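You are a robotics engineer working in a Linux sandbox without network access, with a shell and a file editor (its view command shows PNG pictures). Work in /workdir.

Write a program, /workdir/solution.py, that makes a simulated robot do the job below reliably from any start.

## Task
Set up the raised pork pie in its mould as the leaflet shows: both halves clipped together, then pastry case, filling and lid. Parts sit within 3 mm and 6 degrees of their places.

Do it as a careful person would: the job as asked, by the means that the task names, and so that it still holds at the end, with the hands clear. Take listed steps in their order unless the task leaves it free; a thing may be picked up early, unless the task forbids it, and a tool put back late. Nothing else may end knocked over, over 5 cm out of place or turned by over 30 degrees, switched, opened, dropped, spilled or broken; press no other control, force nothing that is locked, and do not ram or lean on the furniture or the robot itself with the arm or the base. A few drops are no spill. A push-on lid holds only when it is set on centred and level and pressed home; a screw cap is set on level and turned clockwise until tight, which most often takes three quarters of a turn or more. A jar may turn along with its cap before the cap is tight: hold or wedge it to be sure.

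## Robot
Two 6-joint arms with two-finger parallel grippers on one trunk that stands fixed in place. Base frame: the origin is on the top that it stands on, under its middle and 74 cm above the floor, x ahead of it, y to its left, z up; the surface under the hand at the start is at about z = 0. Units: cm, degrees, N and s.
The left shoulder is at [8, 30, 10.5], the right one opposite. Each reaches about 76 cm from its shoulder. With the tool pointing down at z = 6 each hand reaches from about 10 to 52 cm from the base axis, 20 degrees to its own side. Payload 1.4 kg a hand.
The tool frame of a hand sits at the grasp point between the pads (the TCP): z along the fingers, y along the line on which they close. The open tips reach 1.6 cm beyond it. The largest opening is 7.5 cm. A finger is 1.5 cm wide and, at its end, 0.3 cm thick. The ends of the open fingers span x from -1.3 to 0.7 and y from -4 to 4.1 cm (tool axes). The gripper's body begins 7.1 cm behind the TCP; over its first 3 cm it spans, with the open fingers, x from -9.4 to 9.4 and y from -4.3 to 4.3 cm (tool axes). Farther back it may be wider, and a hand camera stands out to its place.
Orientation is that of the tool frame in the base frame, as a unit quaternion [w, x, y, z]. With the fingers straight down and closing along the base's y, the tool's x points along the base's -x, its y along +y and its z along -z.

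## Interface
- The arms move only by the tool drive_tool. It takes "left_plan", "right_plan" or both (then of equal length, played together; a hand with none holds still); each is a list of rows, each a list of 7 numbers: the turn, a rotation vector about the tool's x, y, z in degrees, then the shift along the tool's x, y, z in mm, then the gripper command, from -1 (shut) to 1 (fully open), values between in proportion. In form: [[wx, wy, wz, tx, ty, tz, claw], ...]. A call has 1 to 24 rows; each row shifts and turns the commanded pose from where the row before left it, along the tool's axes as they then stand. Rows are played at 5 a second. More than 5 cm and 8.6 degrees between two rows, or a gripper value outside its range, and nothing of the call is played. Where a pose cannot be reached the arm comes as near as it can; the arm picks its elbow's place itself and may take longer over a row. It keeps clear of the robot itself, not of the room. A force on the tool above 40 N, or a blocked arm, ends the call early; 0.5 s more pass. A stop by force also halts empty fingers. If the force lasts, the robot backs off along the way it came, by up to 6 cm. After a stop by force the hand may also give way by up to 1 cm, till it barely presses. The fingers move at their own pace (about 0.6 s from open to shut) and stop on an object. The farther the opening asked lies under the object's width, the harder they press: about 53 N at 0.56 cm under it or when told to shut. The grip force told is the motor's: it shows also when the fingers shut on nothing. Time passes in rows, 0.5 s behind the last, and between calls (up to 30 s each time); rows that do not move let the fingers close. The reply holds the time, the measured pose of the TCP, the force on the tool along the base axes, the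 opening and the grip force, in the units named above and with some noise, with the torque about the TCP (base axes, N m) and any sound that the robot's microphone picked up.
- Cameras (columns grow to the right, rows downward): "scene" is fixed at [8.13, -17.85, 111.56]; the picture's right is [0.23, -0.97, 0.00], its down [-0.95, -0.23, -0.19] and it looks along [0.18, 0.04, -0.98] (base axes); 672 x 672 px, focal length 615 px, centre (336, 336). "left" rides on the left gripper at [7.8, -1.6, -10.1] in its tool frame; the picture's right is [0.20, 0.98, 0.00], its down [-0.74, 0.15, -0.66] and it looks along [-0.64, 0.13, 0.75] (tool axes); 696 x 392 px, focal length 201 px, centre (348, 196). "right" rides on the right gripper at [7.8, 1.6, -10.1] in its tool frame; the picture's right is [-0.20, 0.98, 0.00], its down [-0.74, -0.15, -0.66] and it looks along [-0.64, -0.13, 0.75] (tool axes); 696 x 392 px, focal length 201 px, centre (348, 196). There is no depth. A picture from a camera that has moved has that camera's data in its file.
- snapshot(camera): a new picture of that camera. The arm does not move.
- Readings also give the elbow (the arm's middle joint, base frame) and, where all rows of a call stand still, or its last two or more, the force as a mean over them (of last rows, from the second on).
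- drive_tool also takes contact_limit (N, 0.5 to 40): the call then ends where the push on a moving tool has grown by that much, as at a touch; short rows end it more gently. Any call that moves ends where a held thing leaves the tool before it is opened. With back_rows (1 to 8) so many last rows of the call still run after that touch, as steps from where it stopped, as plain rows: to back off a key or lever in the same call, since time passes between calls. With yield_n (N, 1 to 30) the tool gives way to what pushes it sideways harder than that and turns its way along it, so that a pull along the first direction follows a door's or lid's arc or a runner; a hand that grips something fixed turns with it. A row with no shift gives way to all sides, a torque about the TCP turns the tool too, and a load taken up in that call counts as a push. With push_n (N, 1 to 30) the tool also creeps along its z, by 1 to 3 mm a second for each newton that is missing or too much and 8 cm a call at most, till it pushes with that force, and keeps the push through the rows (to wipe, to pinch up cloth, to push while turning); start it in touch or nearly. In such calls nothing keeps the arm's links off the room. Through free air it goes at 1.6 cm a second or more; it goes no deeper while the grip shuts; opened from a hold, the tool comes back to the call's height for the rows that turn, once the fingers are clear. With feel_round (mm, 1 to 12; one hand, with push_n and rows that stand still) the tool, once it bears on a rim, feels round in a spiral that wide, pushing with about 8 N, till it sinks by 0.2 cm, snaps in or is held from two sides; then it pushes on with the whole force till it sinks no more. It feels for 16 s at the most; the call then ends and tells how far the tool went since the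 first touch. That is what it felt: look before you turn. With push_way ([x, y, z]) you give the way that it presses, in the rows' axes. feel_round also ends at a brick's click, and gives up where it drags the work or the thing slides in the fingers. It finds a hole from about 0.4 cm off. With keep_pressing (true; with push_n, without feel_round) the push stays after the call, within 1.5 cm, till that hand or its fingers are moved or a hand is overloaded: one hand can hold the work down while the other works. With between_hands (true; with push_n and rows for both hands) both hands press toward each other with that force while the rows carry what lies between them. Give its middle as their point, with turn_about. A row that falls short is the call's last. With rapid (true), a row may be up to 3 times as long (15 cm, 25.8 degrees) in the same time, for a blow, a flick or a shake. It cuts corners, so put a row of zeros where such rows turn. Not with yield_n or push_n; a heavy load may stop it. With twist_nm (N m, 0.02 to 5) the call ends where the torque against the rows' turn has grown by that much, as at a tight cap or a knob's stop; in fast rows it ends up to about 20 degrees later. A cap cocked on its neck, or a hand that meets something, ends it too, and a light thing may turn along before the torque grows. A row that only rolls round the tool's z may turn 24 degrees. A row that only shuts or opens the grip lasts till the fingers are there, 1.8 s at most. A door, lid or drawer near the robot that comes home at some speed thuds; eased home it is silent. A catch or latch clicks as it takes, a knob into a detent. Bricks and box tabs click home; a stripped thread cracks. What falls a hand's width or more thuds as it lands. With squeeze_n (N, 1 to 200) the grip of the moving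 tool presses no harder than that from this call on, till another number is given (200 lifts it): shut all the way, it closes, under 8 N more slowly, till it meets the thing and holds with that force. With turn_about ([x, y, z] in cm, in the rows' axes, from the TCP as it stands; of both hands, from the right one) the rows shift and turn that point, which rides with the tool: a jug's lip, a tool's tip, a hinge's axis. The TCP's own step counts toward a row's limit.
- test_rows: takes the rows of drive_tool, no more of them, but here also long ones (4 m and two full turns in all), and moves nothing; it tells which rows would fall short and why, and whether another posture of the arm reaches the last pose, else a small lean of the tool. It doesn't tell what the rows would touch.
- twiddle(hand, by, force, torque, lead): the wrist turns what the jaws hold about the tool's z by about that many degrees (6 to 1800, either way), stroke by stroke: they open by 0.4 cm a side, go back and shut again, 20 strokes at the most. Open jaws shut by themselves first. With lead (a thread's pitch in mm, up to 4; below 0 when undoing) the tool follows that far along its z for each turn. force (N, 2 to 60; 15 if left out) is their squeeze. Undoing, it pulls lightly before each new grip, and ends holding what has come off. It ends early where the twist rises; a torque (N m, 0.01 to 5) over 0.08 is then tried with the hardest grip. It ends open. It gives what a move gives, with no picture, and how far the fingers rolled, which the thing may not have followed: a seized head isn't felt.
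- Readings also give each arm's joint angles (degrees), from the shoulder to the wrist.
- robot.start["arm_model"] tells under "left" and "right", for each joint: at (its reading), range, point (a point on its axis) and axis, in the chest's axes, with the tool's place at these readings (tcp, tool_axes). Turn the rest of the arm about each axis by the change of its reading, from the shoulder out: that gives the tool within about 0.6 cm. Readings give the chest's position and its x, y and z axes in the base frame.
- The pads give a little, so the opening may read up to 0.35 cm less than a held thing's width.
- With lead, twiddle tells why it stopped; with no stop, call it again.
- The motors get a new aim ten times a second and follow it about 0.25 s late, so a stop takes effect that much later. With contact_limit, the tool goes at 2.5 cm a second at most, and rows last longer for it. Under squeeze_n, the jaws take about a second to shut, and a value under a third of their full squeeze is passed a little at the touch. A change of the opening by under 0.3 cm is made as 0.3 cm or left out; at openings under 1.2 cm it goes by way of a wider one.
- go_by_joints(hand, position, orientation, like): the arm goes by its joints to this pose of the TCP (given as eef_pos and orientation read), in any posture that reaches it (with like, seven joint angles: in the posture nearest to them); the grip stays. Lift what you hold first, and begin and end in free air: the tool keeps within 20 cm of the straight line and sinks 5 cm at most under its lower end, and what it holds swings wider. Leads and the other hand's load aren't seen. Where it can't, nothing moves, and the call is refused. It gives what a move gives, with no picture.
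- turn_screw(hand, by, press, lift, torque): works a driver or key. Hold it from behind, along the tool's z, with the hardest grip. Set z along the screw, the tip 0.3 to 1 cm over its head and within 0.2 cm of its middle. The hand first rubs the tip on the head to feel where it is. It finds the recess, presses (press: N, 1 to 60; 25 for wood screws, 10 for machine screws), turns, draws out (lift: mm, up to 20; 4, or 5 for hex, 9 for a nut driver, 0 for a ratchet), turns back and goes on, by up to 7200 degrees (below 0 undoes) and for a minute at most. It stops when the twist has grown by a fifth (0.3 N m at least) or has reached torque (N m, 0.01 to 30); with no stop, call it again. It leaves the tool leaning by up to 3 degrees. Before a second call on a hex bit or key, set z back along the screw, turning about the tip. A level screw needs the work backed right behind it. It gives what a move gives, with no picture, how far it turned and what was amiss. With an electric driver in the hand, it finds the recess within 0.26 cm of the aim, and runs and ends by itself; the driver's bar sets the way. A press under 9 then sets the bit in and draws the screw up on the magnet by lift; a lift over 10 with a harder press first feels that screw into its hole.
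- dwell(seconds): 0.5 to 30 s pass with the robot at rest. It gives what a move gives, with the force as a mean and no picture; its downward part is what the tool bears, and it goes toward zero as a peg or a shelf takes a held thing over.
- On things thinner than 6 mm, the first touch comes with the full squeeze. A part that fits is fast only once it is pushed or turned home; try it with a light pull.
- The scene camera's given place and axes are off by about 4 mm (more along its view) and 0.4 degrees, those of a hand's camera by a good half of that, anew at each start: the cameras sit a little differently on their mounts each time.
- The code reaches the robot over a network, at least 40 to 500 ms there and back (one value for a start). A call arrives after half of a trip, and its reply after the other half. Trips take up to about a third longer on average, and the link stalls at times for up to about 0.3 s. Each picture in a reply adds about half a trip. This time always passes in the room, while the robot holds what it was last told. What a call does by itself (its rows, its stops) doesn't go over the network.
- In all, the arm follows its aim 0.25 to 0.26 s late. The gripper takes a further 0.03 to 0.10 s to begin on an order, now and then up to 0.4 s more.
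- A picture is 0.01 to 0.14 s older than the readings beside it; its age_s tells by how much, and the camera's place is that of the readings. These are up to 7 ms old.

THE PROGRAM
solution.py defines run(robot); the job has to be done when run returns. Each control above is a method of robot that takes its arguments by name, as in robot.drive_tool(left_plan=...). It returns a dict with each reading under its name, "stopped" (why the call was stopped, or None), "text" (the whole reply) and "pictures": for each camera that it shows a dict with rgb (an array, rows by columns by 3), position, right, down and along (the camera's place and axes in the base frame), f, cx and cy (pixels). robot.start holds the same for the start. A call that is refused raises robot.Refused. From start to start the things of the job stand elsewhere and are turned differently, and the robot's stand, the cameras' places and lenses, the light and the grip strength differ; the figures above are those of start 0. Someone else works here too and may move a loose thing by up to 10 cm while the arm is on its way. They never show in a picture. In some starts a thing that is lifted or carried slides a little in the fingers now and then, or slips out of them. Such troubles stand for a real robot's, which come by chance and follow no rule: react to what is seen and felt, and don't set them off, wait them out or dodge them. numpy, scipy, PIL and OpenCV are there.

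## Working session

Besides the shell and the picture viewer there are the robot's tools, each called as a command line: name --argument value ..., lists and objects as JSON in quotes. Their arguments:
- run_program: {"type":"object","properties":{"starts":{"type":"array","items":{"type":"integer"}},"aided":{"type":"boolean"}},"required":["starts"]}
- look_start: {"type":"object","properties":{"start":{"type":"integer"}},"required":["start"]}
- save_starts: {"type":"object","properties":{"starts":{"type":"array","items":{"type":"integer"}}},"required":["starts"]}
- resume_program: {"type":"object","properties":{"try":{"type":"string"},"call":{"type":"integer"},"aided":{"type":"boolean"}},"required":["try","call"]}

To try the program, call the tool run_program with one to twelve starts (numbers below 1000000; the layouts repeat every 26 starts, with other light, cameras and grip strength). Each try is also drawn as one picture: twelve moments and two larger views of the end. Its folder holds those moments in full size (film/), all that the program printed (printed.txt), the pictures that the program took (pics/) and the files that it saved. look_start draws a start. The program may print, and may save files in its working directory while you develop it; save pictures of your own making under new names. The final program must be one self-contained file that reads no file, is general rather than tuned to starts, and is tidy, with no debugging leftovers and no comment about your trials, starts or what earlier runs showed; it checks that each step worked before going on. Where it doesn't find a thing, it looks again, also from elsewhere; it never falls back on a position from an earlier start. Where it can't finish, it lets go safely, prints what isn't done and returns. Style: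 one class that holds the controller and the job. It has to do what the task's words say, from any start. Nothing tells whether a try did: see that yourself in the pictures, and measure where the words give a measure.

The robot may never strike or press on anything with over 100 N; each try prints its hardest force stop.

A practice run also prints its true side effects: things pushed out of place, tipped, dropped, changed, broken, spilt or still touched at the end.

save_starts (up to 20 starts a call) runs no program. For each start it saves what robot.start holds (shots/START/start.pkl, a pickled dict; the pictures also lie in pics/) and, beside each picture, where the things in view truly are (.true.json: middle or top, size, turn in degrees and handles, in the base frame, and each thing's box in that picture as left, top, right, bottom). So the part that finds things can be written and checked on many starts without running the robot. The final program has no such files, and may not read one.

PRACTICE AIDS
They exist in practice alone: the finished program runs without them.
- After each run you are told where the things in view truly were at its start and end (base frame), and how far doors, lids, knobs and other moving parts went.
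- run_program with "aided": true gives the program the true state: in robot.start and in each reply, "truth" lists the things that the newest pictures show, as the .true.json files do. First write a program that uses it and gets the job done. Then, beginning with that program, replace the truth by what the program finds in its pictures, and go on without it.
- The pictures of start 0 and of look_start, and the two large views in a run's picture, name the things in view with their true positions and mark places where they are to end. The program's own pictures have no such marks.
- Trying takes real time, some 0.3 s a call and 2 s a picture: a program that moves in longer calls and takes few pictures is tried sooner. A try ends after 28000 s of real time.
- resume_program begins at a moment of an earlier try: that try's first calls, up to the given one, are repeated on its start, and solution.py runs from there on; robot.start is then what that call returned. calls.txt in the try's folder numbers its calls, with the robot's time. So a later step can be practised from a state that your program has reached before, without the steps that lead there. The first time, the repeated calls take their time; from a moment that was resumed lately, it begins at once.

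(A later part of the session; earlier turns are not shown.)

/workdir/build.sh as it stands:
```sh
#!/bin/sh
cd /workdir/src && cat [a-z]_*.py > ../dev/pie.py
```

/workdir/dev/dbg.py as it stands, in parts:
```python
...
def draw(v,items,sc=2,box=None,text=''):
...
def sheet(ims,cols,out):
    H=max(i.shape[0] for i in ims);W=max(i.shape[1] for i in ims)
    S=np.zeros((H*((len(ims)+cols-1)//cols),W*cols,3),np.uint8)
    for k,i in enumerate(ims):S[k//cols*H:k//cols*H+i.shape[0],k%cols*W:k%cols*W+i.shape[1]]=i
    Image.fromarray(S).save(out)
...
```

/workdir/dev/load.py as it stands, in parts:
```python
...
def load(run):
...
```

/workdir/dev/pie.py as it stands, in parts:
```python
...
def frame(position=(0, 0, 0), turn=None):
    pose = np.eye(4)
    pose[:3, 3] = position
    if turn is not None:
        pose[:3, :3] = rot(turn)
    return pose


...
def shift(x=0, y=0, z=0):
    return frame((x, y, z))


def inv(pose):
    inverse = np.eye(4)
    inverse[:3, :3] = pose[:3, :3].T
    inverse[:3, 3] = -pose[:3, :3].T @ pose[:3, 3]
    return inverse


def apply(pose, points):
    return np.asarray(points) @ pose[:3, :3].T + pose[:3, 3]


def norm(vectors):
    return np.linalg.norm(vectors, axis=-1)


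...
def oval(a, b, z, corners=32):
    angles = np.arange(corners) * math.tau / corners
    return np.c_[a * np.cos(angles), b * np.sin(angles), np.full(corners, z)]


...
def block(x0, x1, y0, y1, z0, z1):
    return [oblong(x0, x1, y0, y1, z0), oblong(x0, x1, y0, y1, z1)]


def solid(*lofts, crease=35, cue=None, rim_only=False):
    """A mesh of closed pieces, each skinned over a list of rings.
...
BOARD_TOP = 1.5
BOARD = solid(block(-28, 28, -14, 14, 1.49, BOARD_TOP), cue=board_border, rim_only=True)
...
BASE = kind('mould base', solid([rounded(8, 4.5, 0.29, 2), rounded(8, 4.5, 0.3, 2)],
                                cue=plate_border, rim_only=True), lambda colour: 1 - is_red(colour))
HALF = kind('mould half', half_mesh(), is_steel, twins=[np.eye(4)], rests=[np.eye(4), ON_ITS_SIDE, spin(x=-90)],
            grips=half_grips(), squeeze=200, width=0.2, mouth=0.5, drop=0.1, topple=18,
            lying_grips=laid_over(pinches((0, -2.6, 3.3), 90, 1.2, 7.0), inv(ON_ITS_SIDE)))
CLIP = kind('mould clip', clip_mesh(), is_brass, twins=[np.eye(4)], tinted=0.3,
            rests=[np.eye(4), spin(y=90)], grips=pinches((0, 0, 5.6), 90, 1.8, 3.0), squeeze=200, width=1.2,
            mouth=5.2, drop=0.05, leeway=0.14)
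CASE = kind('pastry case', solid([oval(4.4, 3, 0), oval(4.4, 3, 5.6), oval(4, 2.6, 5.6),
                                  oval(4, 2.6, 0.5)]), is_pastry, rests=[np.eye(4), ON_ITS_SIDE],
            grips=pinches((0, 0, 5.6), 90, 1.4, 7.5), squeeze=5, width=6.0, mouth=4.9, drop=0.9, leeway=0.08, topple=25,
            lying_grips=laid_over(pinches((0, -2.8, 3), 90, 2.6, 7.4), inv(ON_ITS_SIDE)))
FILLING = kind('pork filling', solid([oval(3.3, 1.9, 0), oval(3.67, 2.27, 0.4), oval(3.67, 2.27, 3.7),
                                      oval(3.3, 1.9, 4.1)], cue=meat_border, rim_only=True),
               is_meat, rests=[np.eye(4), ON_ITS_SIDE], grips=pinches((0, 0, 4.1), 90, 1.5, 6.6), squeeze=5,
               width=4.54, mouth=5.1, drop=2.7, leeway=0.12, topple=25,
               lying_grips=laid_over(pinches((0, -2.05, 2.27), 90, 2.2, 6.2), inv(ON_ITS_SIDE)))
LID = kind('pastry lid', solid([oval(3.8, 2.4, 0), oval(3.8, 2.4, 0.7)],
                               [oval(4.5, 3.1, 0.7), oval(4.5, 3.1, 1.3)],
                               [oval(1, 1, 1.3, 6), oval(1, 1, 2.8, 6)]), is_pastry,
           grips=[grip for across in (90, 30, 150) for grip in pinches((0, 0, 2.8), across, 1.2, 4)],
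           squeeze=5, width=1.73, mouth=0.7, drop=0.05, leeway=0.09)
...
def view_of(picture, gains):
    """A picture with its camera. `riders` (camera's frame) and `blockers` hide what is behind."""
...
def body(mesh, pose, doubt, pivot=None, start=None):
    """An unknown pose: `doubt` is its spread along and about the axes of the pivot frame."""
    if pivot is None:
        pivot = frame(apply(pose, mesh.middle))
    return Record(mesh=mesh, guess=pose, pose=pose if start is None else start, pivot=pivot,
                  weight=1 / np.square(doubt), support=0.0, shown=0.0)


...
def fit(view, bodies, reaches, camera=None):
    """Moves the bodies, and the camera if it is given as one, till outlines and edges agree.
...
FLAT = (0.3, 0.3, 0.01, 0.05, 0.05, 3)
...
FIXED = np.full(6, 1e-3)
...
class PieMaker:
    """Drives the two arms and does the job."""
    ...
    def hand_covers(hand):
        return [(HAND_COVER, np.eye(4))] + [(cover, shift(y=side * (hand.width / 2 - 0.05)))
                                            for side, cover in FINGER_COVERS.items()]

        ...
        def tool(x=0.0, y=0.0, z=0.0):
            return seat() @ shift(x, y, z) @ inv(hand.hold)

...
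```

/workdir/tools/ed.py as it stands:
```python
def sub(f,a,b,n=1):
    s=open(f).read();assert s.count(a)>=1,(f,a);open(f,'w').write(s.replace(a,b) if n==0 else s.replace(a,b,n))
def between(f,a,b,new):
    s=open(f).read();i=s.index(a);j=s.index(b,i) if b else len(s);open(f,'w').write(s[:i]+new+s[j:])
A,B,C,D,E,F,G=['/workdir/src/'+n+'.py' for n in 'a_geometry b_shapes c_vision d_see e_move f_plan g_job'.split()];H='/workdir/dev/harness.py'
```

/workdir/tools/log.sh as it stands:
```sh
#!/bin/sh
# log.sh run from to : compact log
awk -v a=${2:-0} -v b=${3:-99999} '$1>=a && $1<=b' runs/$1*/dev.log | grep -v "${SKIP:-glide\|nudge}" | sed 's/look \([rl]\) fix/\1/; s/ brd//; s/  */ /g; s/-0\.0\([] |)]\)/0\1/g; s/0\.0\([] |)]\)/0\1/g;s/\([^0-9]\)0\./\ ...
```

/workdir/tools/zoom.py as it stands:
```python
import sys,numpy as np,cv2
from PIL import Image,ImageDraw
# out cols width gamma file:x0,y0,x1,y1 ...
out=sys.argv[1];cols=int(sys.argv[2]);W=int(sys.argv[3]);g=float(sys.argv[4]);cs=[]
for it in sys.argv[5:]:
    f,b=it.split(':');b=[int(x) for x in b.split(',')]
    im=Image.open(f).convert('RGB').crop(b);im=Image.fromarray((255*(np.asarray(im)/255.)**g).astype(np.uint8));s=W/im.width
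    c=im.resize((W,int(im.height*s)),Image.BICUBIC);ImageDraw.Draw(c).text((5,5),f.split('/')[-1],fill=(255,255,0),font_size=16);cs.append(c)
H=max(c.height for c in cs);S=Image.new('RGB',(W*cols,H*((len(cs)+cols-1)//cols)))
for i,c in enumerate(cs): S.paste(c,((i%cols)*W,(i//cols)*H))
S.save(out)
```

```bash
cd /workdir/dev; cat > t_slides.py <<'EOF'
import sys,pickle,glob
from dbg import *
for d in sys.argv[1:]:
    st,calls=pickle.load(open(d+'/calls.pkl','rb'));S=pickle.load(open(d+'/states.pkl','rb'))
    print('==',d);prev=None;ref=None;line=''
    b=[t for t in st['truth'] if 'board' in t['name']][0]
    for s in S:
        T=calls[s['call']-1][2].get('truth') or []
        A=frame((*b['centre'][:2],0),(0,0,b['yaw']))@inv(s['board']);tool=A@s['tool']
        if not s['held']:
            if line:print(line[:330]);line=''
            prev=(tool,T);ref=None;continue
        n,pose=s['held'];pose=A@pose
        def near(T,tool):
            ts=[t for t in T if t['name'].endswith(n)]
            return min(ts,key=lambda t:norm(t['centre']-tool[:3,3])) if ts else None
        if ref is None:
            t=near(prev[1],prev[0]);ref=apply(inv(prev[0]),t['centre']);up=prev[0][2,:3];line=f"{s['call']} {n} t{t['tilt']}:";last=None
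        t=near(T,tool)
        if t is None:continue
        dlt=apply(inv(tool),t['centre'])-ref;pt=math.degrees(math.acos(min(1,(tool[:3,:3]@up)[2])))
        cur=np.r_[dlt[0],dlt[2],(t['tilt']-pt)/12]
        if last is None or norm(cur-last)>.22:line+=' %d(%.1f %.1f|%d/%d)'%(s['call'],dlt[0],dlt[2],t['tilt'],round(pt));last=cur
    if line:print(line[:330])
EOF
python3 t_slides.py ../runs/020* ../runs/019* ../runs/018* ../runs/017* ../runs/016* 2>&1 | sed 's/-0\.0/0/g;s/0\.0/0/g;s/\([^0-9]\)0\./\1./g'
```

```text
== ../runs/020_start12
20 half t0: 20(-.1 -.2|1/1) 22(.2 -.3|1/0) 24(.3 -.4|1/2)
55 half t0: 55(.1 -.2|1/0) 59(.4 -.3|1/2) 68(.2 -.2|1/2)
90 clip t0: 90(0 0|0/0)
133 clip t0: 133(0 0|1/0)
172 case t0: 172(0 .1|0/0)
222 filling t0: 222(0 .1|1/1) 225(-.3 .2|7/7)
252 lid t0: 252(.1 0|0/0)
== ../runs/020_start14
18 half t0: 18(-.1 .1|2/1) 22(-.2 .3|1/2)
52 half t0: 52(0 0|2/0) 56(-.3 .2|2/0) 58(-.3 .1|0/1)
87 clip t0: 87(0 0|0/0) 90(-.3 .1|1/1)
121 clip t0: 121(.1 0|0/0)
193 case t0: 193(.1 0|1/1) 199(-.2 .1|1/1) 219(.2 0|9/1) 221(.1 0|6/1)
== ../runs/020_start4
18 half t0: 18(0 0|1/0)
35 half t0: 35(0 0|1/0) 41(0 .2|1/2)
67 half t0: 67(0 0|2/1)
85 half t0: 85(-.2 .1|2/1) 87(-.5 0|1/0)
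116 clip t0: 116(0 0|0/0) 134(-.3 0|1/1)
157 clip t0: 157(.3 1.1|0/0) 165(.1 1.2|6/6) 183(.1 1.9|7/7) 217(.3 1.9|2/8) 236(.4 1.8|0/7) 243(.3 1.9|1/6) 249(.4 1.8|0/7) 258(.3 1.9|1/6) 270(.3 1.8|0/7) 273(.3 1.8|2/6) 277(.3 1.8|0/8) 288(.3 1.9|2/6) 294(.4 1.8|1/7) 348(.3 1.8|2/6) 352(.4 1.7|1/7)
== ../runs/019_start4
18 half t0: 18(0 0|2/0) 23(-.1 .2|1/2)
45 half t0: 45(-.1 0|2/0)
79 clip t0: 79(-.1 -.1|0/0) 83(-.2 .2|0/1)
134 clip t0: 134(0 0|0/0)
177 clip t0: 177(0 0|1/0) 195(-.2 0|0/0)
== ../runs/018_start4
== ../runs/018_start40
== ../runs/017_start4
15 half t0: 15(.1 -.1|2/0) 18(0 0|1/2)
43 half t0: 43(0 0|2/0) 47(0 .2|4/1) 55(-.1 .1|1/1) 81(-.1 0|0/3) 122(.1 0|1/4)
156 half t0: 156(0 -.1|1/1) 188(-.1 0|1/3)
255 clip t0: 255(.1 -.1|1/0) 261(-.1 0|3/2) 268(-.5 .1|3/2) 274(-.7 0|2/2)
292 clip t0: 292(.1 0|0/0) 304(-.2 .1|2/2)
339 case t0: 339(.1 -.1|0/0) 343(-.2 0|1/1)
379 filling t0: 379(0 .1|0/0)
406 lid t0: 406(-.1 0|0/0)
== ../runs/016_start4
15 half t0: 15(0 0|2/1) 18(-.1 .1|1/2)
44 half t0: 44(0 0|1/1)
96 clip t0: 96(.1 0|1/0)
130 clip t0: 130(0 .1|1/0) 132(-.1 .2|2/2)
```

```bash
cd /workdir; python3 tools/zoom.py /tmp/a.png 3 440 0.6 runs/020_start4/ov/154.jpg:500,200,900,640 runs/020_start4/ov/157.jpg:500,200,900,640 runs/020_start4/ov/159.jpg:500,200,900,640 runs/020_start12/ov/219.jpg:500,200,900,640 runs/020_start12/ov/222.jpg:500,200,900,640 runs/020_start12/ov/188.jpg:500,200,900,640
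```

```text
(no output)
```

View /tmp/a.png

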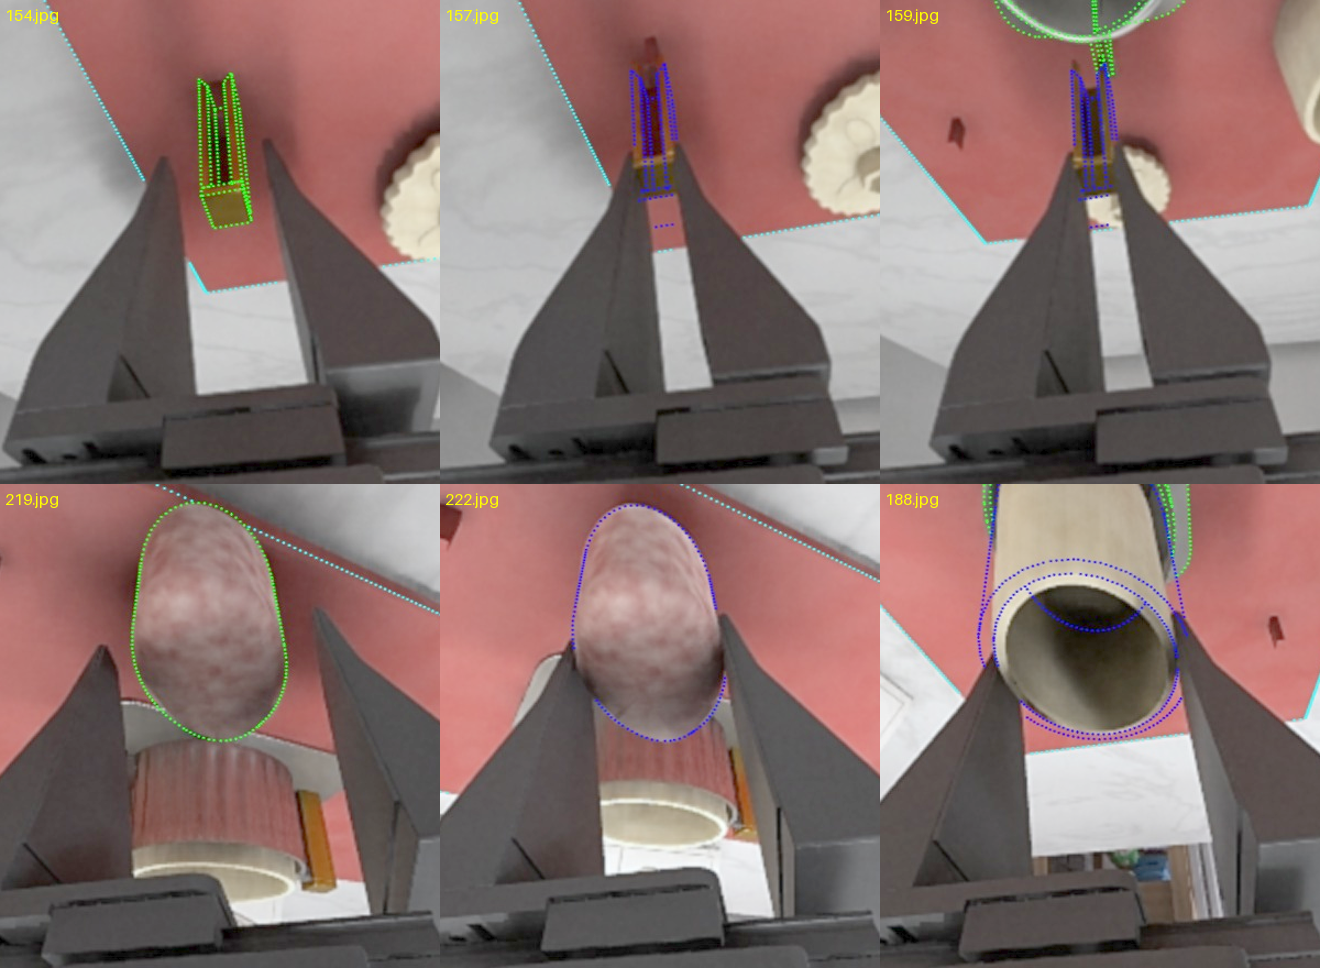

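```bash
cd /workdir/dev; cat > t_scale.py <<'EOF'
import sys,pickle,glob
from dbg import *
import pie
K={k.name:k for k in (BASE,HALF,CLIP,CASE,FILLING,LID)}
class Fake:
    def __init__(s,st):s.start=st
def true_pose(t):
    k=K[t['name']];mid=k.mesh.middle.copy()
    if k is LID:mid[2]=1.4
    if k is BASE:mid[2]=.4
    return frame(t['centre'],(0,0,t['yaw']))@frame(-mid)
for d in sys.argv[1:]:
    st,calls=pickle.load(open(d+'/calls.pkl','rb'));S=pickle.load(open(d+'/states.pkl','rb'));m=PieMaker(Fake(st))
    print('==',d);b=[t for t in st['truth'] if 'board' in t['name']][0];out=[]
    for i,s in enumerate(S):
        nxt=S[i+1] if i+1<len(S) else s
        if bool(s['held'])==bool(nxt['held']) and not (s['held'] and i>2 and S[i-3]['held'] and not S[i-4]['held']):continue
        r=calls[s['call']-1][2];T=r.get('truth') or []
        Bd=frame((*b['centre'][:2],0),(0,0,b['yaw']));A=Bd@inv(s['board']);v=view_of(r['pictures'][s['side']],m.gains[s['side']]);v.pose=cam=A@s['cam'];tool=A@s['tool']
        v.riders=[(mesh,inv(cam)@tool@at) for mesh,at in m.hand_covers(Record(width=s['width']))]
        th=[(K[t['name']],true_pose(t)) for t in T if t['name'] in K and t['tilt']==0 and not(s['held'] and norm(t['centre']-tool[:3,3])<6 and t['name'].endswith(s['held'][0]))]
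        if s['held']:k=[k for n,k in K.items() if n.endswith(s['held'][0])][0];v.riders.append((k.mesh,inv(cam)@A@s['held'][1]))
        P=[];R=[]
        for k,p in th:
            v.blockers=[(a.mesh,q) for a,q in th if q is not p];f=body(k.mesh,p,FLAT);fit(v,[f],(3,2,1.5,1,1,1))
            if f.support>.45 and f.shown>.5 and norm(p[:2,3]-cam[:2,3])<28:P.append(apply(p,k.mesh.middle)[:2]);R.append((apply(f.pose,k.mesh.middle)-apply(p,k.mesh.middle))[:2])
        if len(P)<3:continue
        P=np.array(P);R=np.array(R);Q=P-P.mean(0);sc=(Q*R).sum()/(Q*Q).sum()
        out.append('%d%s %+.2f(%d,%.0f)'%(s['call'],'M' if s['held'] else 'P',sc*(cam[2,3]-3),len(P),np.sqrt((Q*Q).sum())))
    print(' '.join(out))
EOF
export OMP_NUM_THREADS=1; python3 t_scale.py ../runs/020* ../runs/019* ../runs/016*
```

```text
== ../runs/020_start12
17P +0.15(3,17) 97M +0.15(4,18) 130P +0.03(3,13) 169P -0.02(3,15) 260M +0.28(3,5) 265M +0.26(3,5)
== ../runs/020_start14

== ../runs/020_start4
45M +0.15(3,15) 126M +0.26(4,17)
== ../runs/019_start4
87M +0.23(4,17) 142M +0.16(4,17) 185M +0.18(5,17)
== ../runs/016_start4
104M +0.25(4,17)
```

```bash
cd /workdir/dev; cat > t_scale2.py <<'EOF'
import sys,pickle,glob
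from dbg import *
import pie
exec(open('t_scale.py').read().split('for d in')[0])
for d in sys.argv[1:]:
    st,calls=pickle.load(open(d+'/calls.pkl','rb'));S=pickle.load(open(d+'/states.pkl','rb'));m=PieMaker(Fake(st))
    b=[t for t in st['truth'] if 'board' in t['name']][0];out=[];rows=[]
    for i,s in enumerate(S[::2]):
        r=calls[s['call']-1][2];T=r.get('truth') or []
        Bd=frame((*b['centre'][:2],0),(0,0,b['yaw']));A=Bd@inv(s['board']);v=view_of(r['pictures'][s['side']],m.gains[s['side']]);v.pose=cam=A@s['cam'];tool=A@s['tool']
        if norm(tool[:2,3]-Bd[:2,3])>8:continue
        v.riders=[(mesh,inv(cam)@tool@at) for mesh,at in m.hand_covers(Record(width=s['width']))]
        th=[(K[t['name']],true_pose(t)) for t in T if t['name'] in K and t['tilt']==0 and not(s['held'] and norm(t['centre']-tool[:3,3])<6 and t['name'].endswith(s['held'][0]))]
        if s['held']:k=[k for n,k in K.items() if n.endswith(s['held'][0])][0];v.riders.append((k.mesh,inv(cam)@A@s['held'][1]))
        bs=[p for k,p in th if k is BASE]
        if not bs:continue
        v.blockers=[(a.mesh,q) for a,q in th if a is not BASE]
        c=body(BOARD,cam,np.array([1,1,1,3.5,3.5,3.5]),tool@shift(z=-13));bd=body(BOARD,Bd,FIXED);fit(v,[bd],(2,1.5,1,1),c)
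        dz=v.pose[2,3]-cam[2,3]
        f=body(BASE.mesh,bs[0],(.3,.3,.5,.05,.05,3));fit(v,[f],(3,2,1.5,1,1,1))
        rows.append((dz,f.pose[2,3]-1.5,bd.shown,f.shown))
    rows=np.array(rows);print(d,len(rows),'board-only cam dz, plate dz, shown',np.median(rows,0),rows.std(0))
EOF
export OMP_NUM_THREADS=1; python3 t_scale2.py ../runs/020* ../runs/019* ../runs/016*
```

```text
../runs/020_start12 29 board-only cam dz, plate dz, shown [-0.    0.07  0.37  0.59] [0.01 0.04 0.06 0.16]
../runs/020_start14 26 board-only cam dz, plate dz, shown [0.   0.11 0.39 0.56] [0.01 0.06 0.05 0.18]
../runs/020_start4 17 board-only cam dz, plate dz, shown [0.   0.09 0.27 0.65] [0.01 0.04 0.04 0.17]
../runs/019_start4 17 board-only cam dz, plate dz, shown [0.   0.08 0.26 0.59] [0.01 0.02 0.04 0.16]
../runs/016_start4 15 board-only cam dz, plate dz, shown [0.   0.07 0.24 0.69] [0.01 0.03 0.04 0.19]
```

```bash
cd /workdir/dev; cat > t_scale3.py <<'EOF'
import sys,pickle,glob
from dbg import *
import pie
exec(open('t_scale.py').read().split('for d in')[0])
V=[(0,0,0),(.1,.1,.1),(.2,.2,.2),(.1,.2,0),(.1,0,.2),(.1,.3,0)]
BS=[solid(block(-28+a,28-a,-14+n,14-f,1.49,1.5),cue=board_border,rim_only=True) for a,n,f in V]
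res=[[] for _ in V]
for d in sys.argv[1:]:
    st,calls=pickle.load(open(d+'/calls.pkl','rb'));S=pickle.load(open(d+'/states.pkl','rb'));m=PieMaker(Fake(st))
    b=[t for t in st['truth'] if 'board' in t['name']][0]
    for i,s in enumerate(S[::4]):
        r=calls[s['call']-1][2];T=r.get('truth') or []
        Bd=frame((*b['centre'][:2],0),(0,0,b['yaw']));A=Bd@inv(s['board']);v=view_of(r['pictures'][s['side']],m.gains[s['side']]);cam=A@s['cam'];tool=A@s['tool']
        v.riders=[(mesh,inv(cam)@tool@at) for mesh,at in m.hand_covers(Record(width=s['width']))]
        th=[(K[t['name']],true_pose(t)) for t in T if t['name'] in K and t['tilt']==0 and not(s['held'] and norm(t['centre']-tool[:3,3])<6 and t['name'].endswith(s['held'][0]))]
        if s['held']:k=[k for n,k in K.items() if n.endswith(s['held'][0])][0];v.riders.append((k.mesh,inv(cam)@A@s['held'][1]))
        for j,mesh in enumerate(BS):
            v.pose=cam;v.blockers=[(a.mesh,q) for a,q in th if a is not BASE]
            c=body(BOARD,cam,.5*np.array([1,1,1,3.5,3.5,3.5]),tool@shift(z=-13));fit(v,[body(mesh,Bd,FIXED)],(3,2,1.5,1,1),c)
            for k,p in th:
                if norm(p[:2,3]-cam[:2,3])>26:continue
                v.blockers=[(a.mesh,q) for a,q in th if q is not p];f=body(k.mesh,p,FLAT);fit(v,[f],(3,2,1.5,1,1,1))
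                if f.support>.45 and f.shown>.5:
                    q=apply(p,k.mesh.middle);e=apply(f.pose,k.mesh.middle)-q;ray=(q-cam[:3,3]);ray=ray[:2]/-ray[2]
                    res[j].append((list(K).index(k.name),*(Bd[:2,:2].T@e[:2]),*apply(inv(Bd),q)[:2],*(Bd[:2,:2].T@ray)))
for vv,r in zip(V,res):
    r=np.array(r);X=np.zeros((len(r),2,10));X[:,0,0]=1;X[:,1,1]=1;X[:,0,2]=r[:,3]/28;X[:,1,3]=r[:,4]/14
    for k in range(6):X[r[:,0]==k,:,4+k]=r[r[:,0]==k,5:7]
    X=X.reshape(-1,10);y=r[:,1:3].ravel();ok=np.abs(y)<.6;c=np.linalg.lstsq(X[ok],y[ok],rcond=None)[0]
    print(vv,len(r),'rms %.3f left %.3f'%(np.sqrt((y[ok]**2).mean()),(y-X@c)[ok].std()),'off',c[:2],'scale',c[2:4],'ray',c[4:])
EOF
export OMP_NUM_THREADS=1; time python3 t_scale3.py ../runs/020* ../runs/019* ../runs/016*
```

```text
(0, 0, 0) 170 rms 0.115 left 0.091 off [0.03 0.03] scale [0.08 0.11] ray [-0.07  0.    0.06  0.07 -0.02 -0.08]
(0.1, 0.1, 0.1) 173 rms 0.098 left 0.088 off [0.01 0.02] scale [-0.    0.03] ray [-0.04 -0.01  0.07  0.03 -0.11 -0.07]
(0.2, 0.2, 0.2) 164 rms 0.107 left 0.094 off [-0.01  0.02] scale [-0.1  -0.08] ray [ 0.01  0.01  0.08  0.03 -0.16 -0.03]
(0.1, 0.2, 0) 167 rms 0.122 left 0.089 off [0.01 0.09] scale [-0.02  0.01] ray [-0.04  0.02  0.07  0.06 -0.13 -0.06]
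(0.1, 0, 0.2) 179 rms 0.103 left 0.091 off [ 0.02 -0.05] scale [-0.    0.03] ray [-0.05  0.    0.07  0.02 -0.1  -0.08]
(0.1, 0.3, 0) 157 rms 0.142 left 0.098 off [-0.01  0.12] scale [-0.02 -0.05] ray [-0.02  0.01  0.1   0.07 -0.15 -0.03]
real	0m21.279s
user	0m21.055s
sys	0m0.147s
```

```bash
cd /workdir; PYTHONPATH=tools python3 -c "
from ed import *
sub(B,'BOARD = solid(block(-28, 28, -14, 14, 1.49, BOARD_TOP)','BOARD = solid(block(-27.88, 27.88, -13.88, 13.88, 1.49, BOARD_TOP)')"; ./build.sh; W=150 tools/log.sh 020_start12 166 184 | sed 's/half [^]]*\]//g';  W=150 tools/log.sh 020_start14 189 223 | sed 's/half [^]]*\]//g'; cd dev; cat > /tmp/t.py <<'EOF'
import sys,pickle
sys.path.insert(0,'/workdir/dev')
from dbg import *
exec(open('t_scale.py').read().split('for d in')[0])
ims=[]
for d,cs in (('../runs/020_start12',(169,172,174)),('../runs/020_start14',(190,193,195))):
    st,calls=pickle.load(open(d+'/calls.pkl','rb'));S=pickle.load(open(d+'/states.pkl','rb'));m=PieMaker(Fake(st))
    for c in cs:
        s=min(S,key=lambda s:abs(s['call']-c));r=calls[s['call']-1][2];v=view_of(r['pictures'][s['side']],m.gains[s['side']]);v.pose=s['cam']
        if s['held']:
            g=s['grasp'] if ims and c not in(174,195) else g;p=s['tool']@g;k=s['width']/6
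        else:p=[q for n,q,_ in s['parts'] if n=='case'][0];k=1
        mesh=solid([oval(4.4,3*k,0),oval(4.4,3*k,5.6),oval(4,2.6*k,5.6),oval(4,2.6*k,.5)])
        ims.append(draw(v,[(mesh,p)],3,(270,60,430,260),f"{s['call']} {s['width']}"))
sheet(ims,3,'/tmp/a.png')
EOF
python3 /tmp/t.py
```

```text
166 r .29 .82 case .63/1.0[9.29 12.30 -150.1] e(.1 0 0 -0 0/0)
168 r .07 .81 case .58/1.0[9.23 12.30 -150.4] e(.1 .1 0 -0 0/0)
169 r .01 .80 case .60/1.0[9.22 12.31 -150.4] e(.1 .1 0 -0 0/0)
170 fingers 0 -> 5.16 5.5 N
172 r .13 .83 held .31 at [9.35 12.27 2.91|-.7 -.1 -150.3] e(.1 .1 .1 -0 0/0) Fz-1.9
176 r 1.49 .88 held .35 at [1.65 -.71 6.76|-1.3 -1.3 -.2] e(.1 0 .2 0 2/1) Fz-2.0 base .83/.5[-.03 -.06 -.3]  half .34/.3[
178 r .13 .90 held .36 at [.35 -.09 6.03|1.0 -.1 -.7] e(.1 0 .2 0 1/1) Fz-.9 base .78/.4[-.03 -.05 -.3]  half .38/.4[.18 .
182 r .08 .91 held .33 at [-.33 -.04 5.99|.8 4.8 -.6] e(.1 .1 .1 0 5/2) Fz.5 SLID[.07 -.03 .09|-.4 -3.8 -.2] base .79/.4[-.06 -.06 -.3] half .55/.4[-.
184 r .06 .91 held .36 at [.02 -.06 6.00|.3 .6 -1.1] e(.1 .1 .1 1 0/4) Fz-1.5 base .79/.4[.01 -.05 -.3]  half .43/.4[.17 .
189 r .10 .79 case .53/1.0[20.05 9.53 179.9] e(0 -.1 0 -0 0/0)
190 r .01 .78 case .53/1.0[20.04 9.53 180] e(0 0 0 -0 0/0)
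191 fingers 0 -> 5.18 4.8 N
193 r .08 .83 held .24 at [20.14 9.26 2.56|.2 1.1 179.6] e(0 -.1 0 -0 1/1) Fz-1.4
197 r .66 .88 held .25 at [.41 .57 7.34|.9 -1.6 -.2] e(0 -.1 .1 0 2/2) Fz-.7 base .75/.6[.15 .05 .3]  half .51/.4[.16 -.01 179.
199 r .06 .88 held .26 at [.14 -.16 6.06|1.0 0 .3] e(-.1 -.1 .1 -0 1/1) Fz-.6 base .73/.6[.18 .05 .2]  half .49/.3[.14 -.02 18
203 r .03 .89 held .26 at [-.06 .11 6.05|1.5 .7 .3] e(0 0 .1 -1 2/2) Fz-.2 base .74/.5[.17 .05 .2]  half .45/.4[.13 -.02 -179.9
207 r .00 .89 held .27 at [.03 .34 6.08|1.9 .5 0] e(0 -.1 .1 -1 2/2) Fz-1.0 base .75/.5[.17 .04 .3]  half .52/.4[.11 -.02 -179.
211 r .04 .88 held .27 at [.10 .08 6.07|1.5 .4 0] e(0 -.1 .1 0 2/1) Fz-.5 base .72/.6[.17 .06 .2]  
215 r .03 .89 held .27 at [.03 .10 6.07|1.3 .6 0] e(0 -.1 .1 0 1/1) Fz-.8 base .73/.5[.18 .06 .2]  
217 r .03 .89 held .26 at [.13 -.14 5.05|-1.4 -.7 -.1] e(-.1 0 .1 -1 2/2) Fz-.3 base .72/.6[.15 .06 .2]  half .49/.3[.10 -.02 
219 r .05 .89 held .26 at [-.50 .05 3.30|-.1 1.0 .1] e(-.1 .2 0 2 1/9) Fz.1 base .64/.5[.21 .05 .2]  half .39/.4[.09 -.02 -179.6
221 r .01 .89 held .20 at [-.30 .13 1.65|.8 .5 .5] e(0 .2 0 3 1/6) Fz-.1 base .67/.6[.19 .07 .3]  
222 fingers 7.2 -> 7.17 .2 N
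```

View /tmp/a.png

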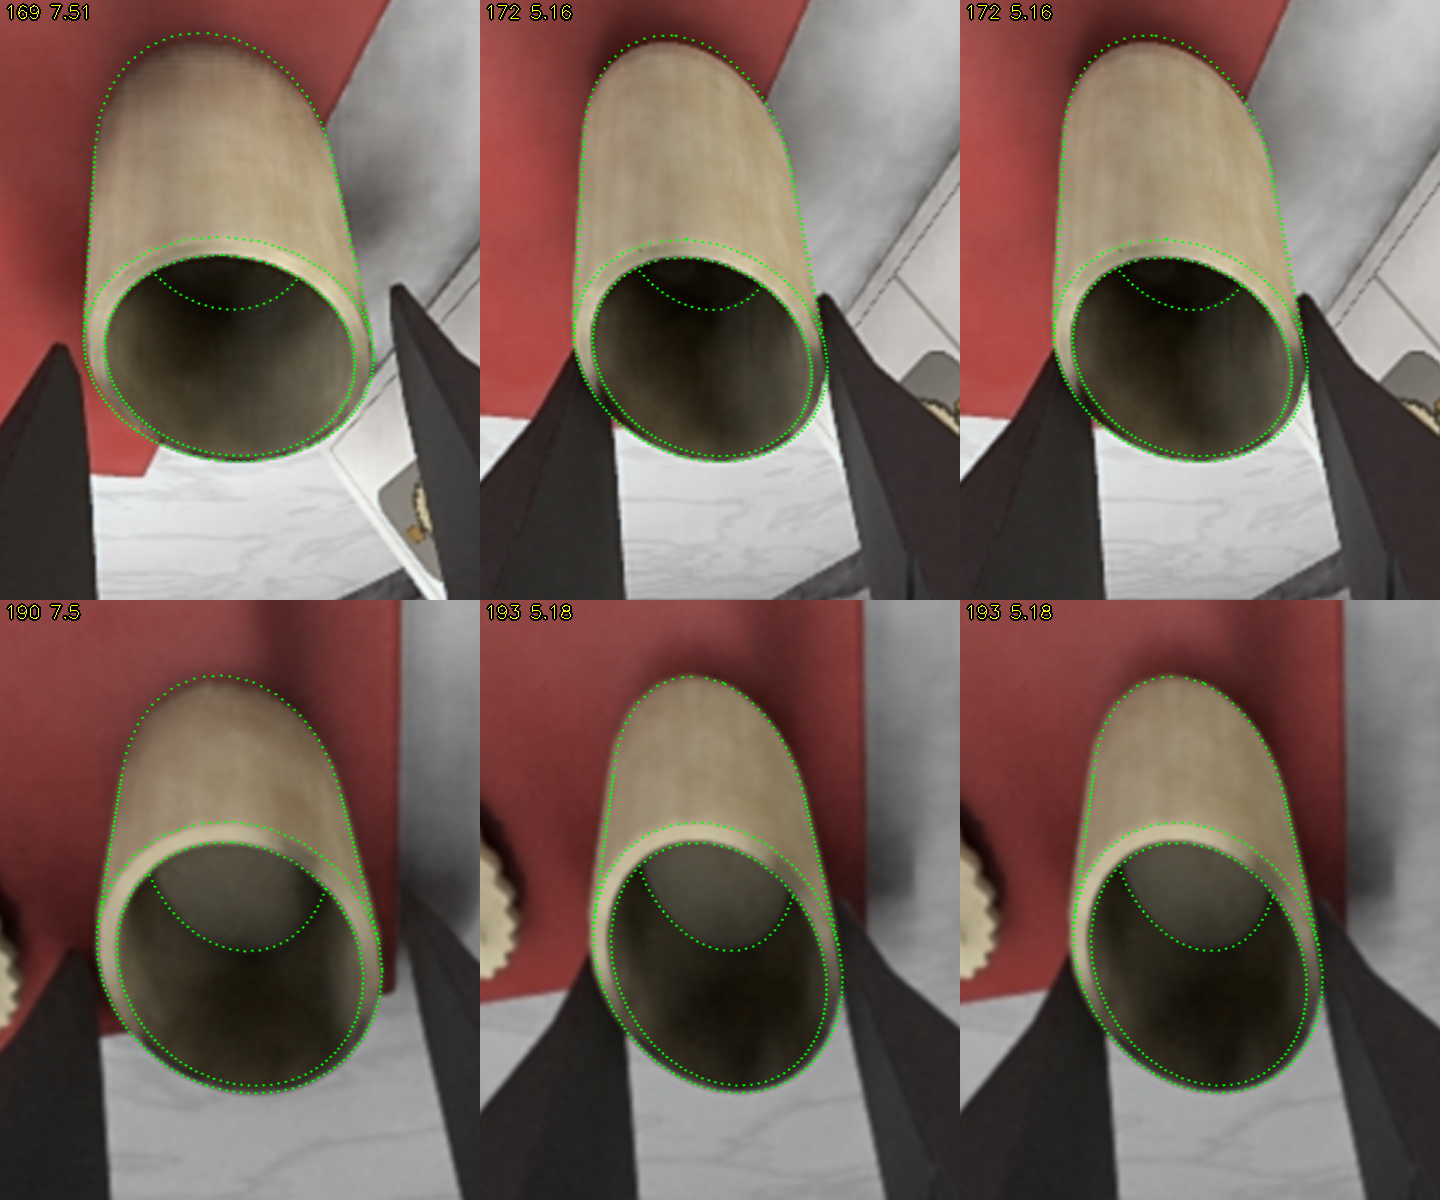

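```bash
cd /workdir/dev; cat t_joints.py; python3 t_joints.py ../runs/020_start14 213 221 2>&1 | cut -c1-200; grep -h "glide r 1" ../runs/020_start14/dev.log | awk '$1>=213 && $1<=221'
```

```text
import pickle,sys
from dbg import *
run,a,b=sys.argv[1],int(sys.argv[2]),int(sys.argv[3])
start,calls=pickle.load(open(f'../runs/{run}/calls.pkl','rb'))
class F:pass
r=F();r.start=start;m=PieMaker(r);h=m.hands[0];cmd=h.pose.copy();last=h.read
for i,(n,k,rep) in enumerate(calls,1):
    if n!='drive_tool' or 'right_plan' not in k:continue
    aims=[]
    for row in k['right_plan']:cmd=cmd@frame(np.array(row[3:6])/10,row[:3]);aims.append(joints_for(h.arm,cmd))
    m.take_readings(h,rep)
    if rep['stopped']:cmd=h.pose.copy()
    aims=np.array(aims)
    if a<=i<=b:print(i,len(aims),'moved',h.read-last,'read-aim',h.read-aims[-1],'F',h.force)
    last=h.read
213 10 moved [ 0.02 -0.08  0.04 -0.39  0.07  0.14] read-aim [-0.   -0.62  0.39  0.37 -0.39 -0.16] F [ 0.9 -0.1 -0.3]
214 10 moved [-0.2   0.04 -0.03  0.26 -0.27  0.03] read-aim [-0.21 -0.57  0.36  0.52 -0.65 -0.13] F [ 0.4  0.3 -0.8]
216 13 moved [ 0.26  2.54  0.13 -0.06  0.3   0.07] read-aim [ 0.05 -1.21  0.49  0.46 -0.35 -0.06] F [-1.5  0.5 -0.3]
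218 12 moved [ 0.05 -1.23  4.98 -5.72 -0.98  0.03] read-aim [-0.03 -0.63  0.36  0.41 -1.23  0.14] F [0.3 0.6 0.1]
220 10 moved [ 0.09  0.11  3.6  -3.78  0.45 -0.17] read-aim [ 0.25 -1.14  0.3   0.66 -1.07  0.13] F [ 1.   0.7 -0.1]
218   glide r 1 [ 29. -22.  11.] miss [0.01 0.38 0.01]
220   glide r 1 [ 29. -22.   9.] miss [-0.05  0.34  0.08]
```

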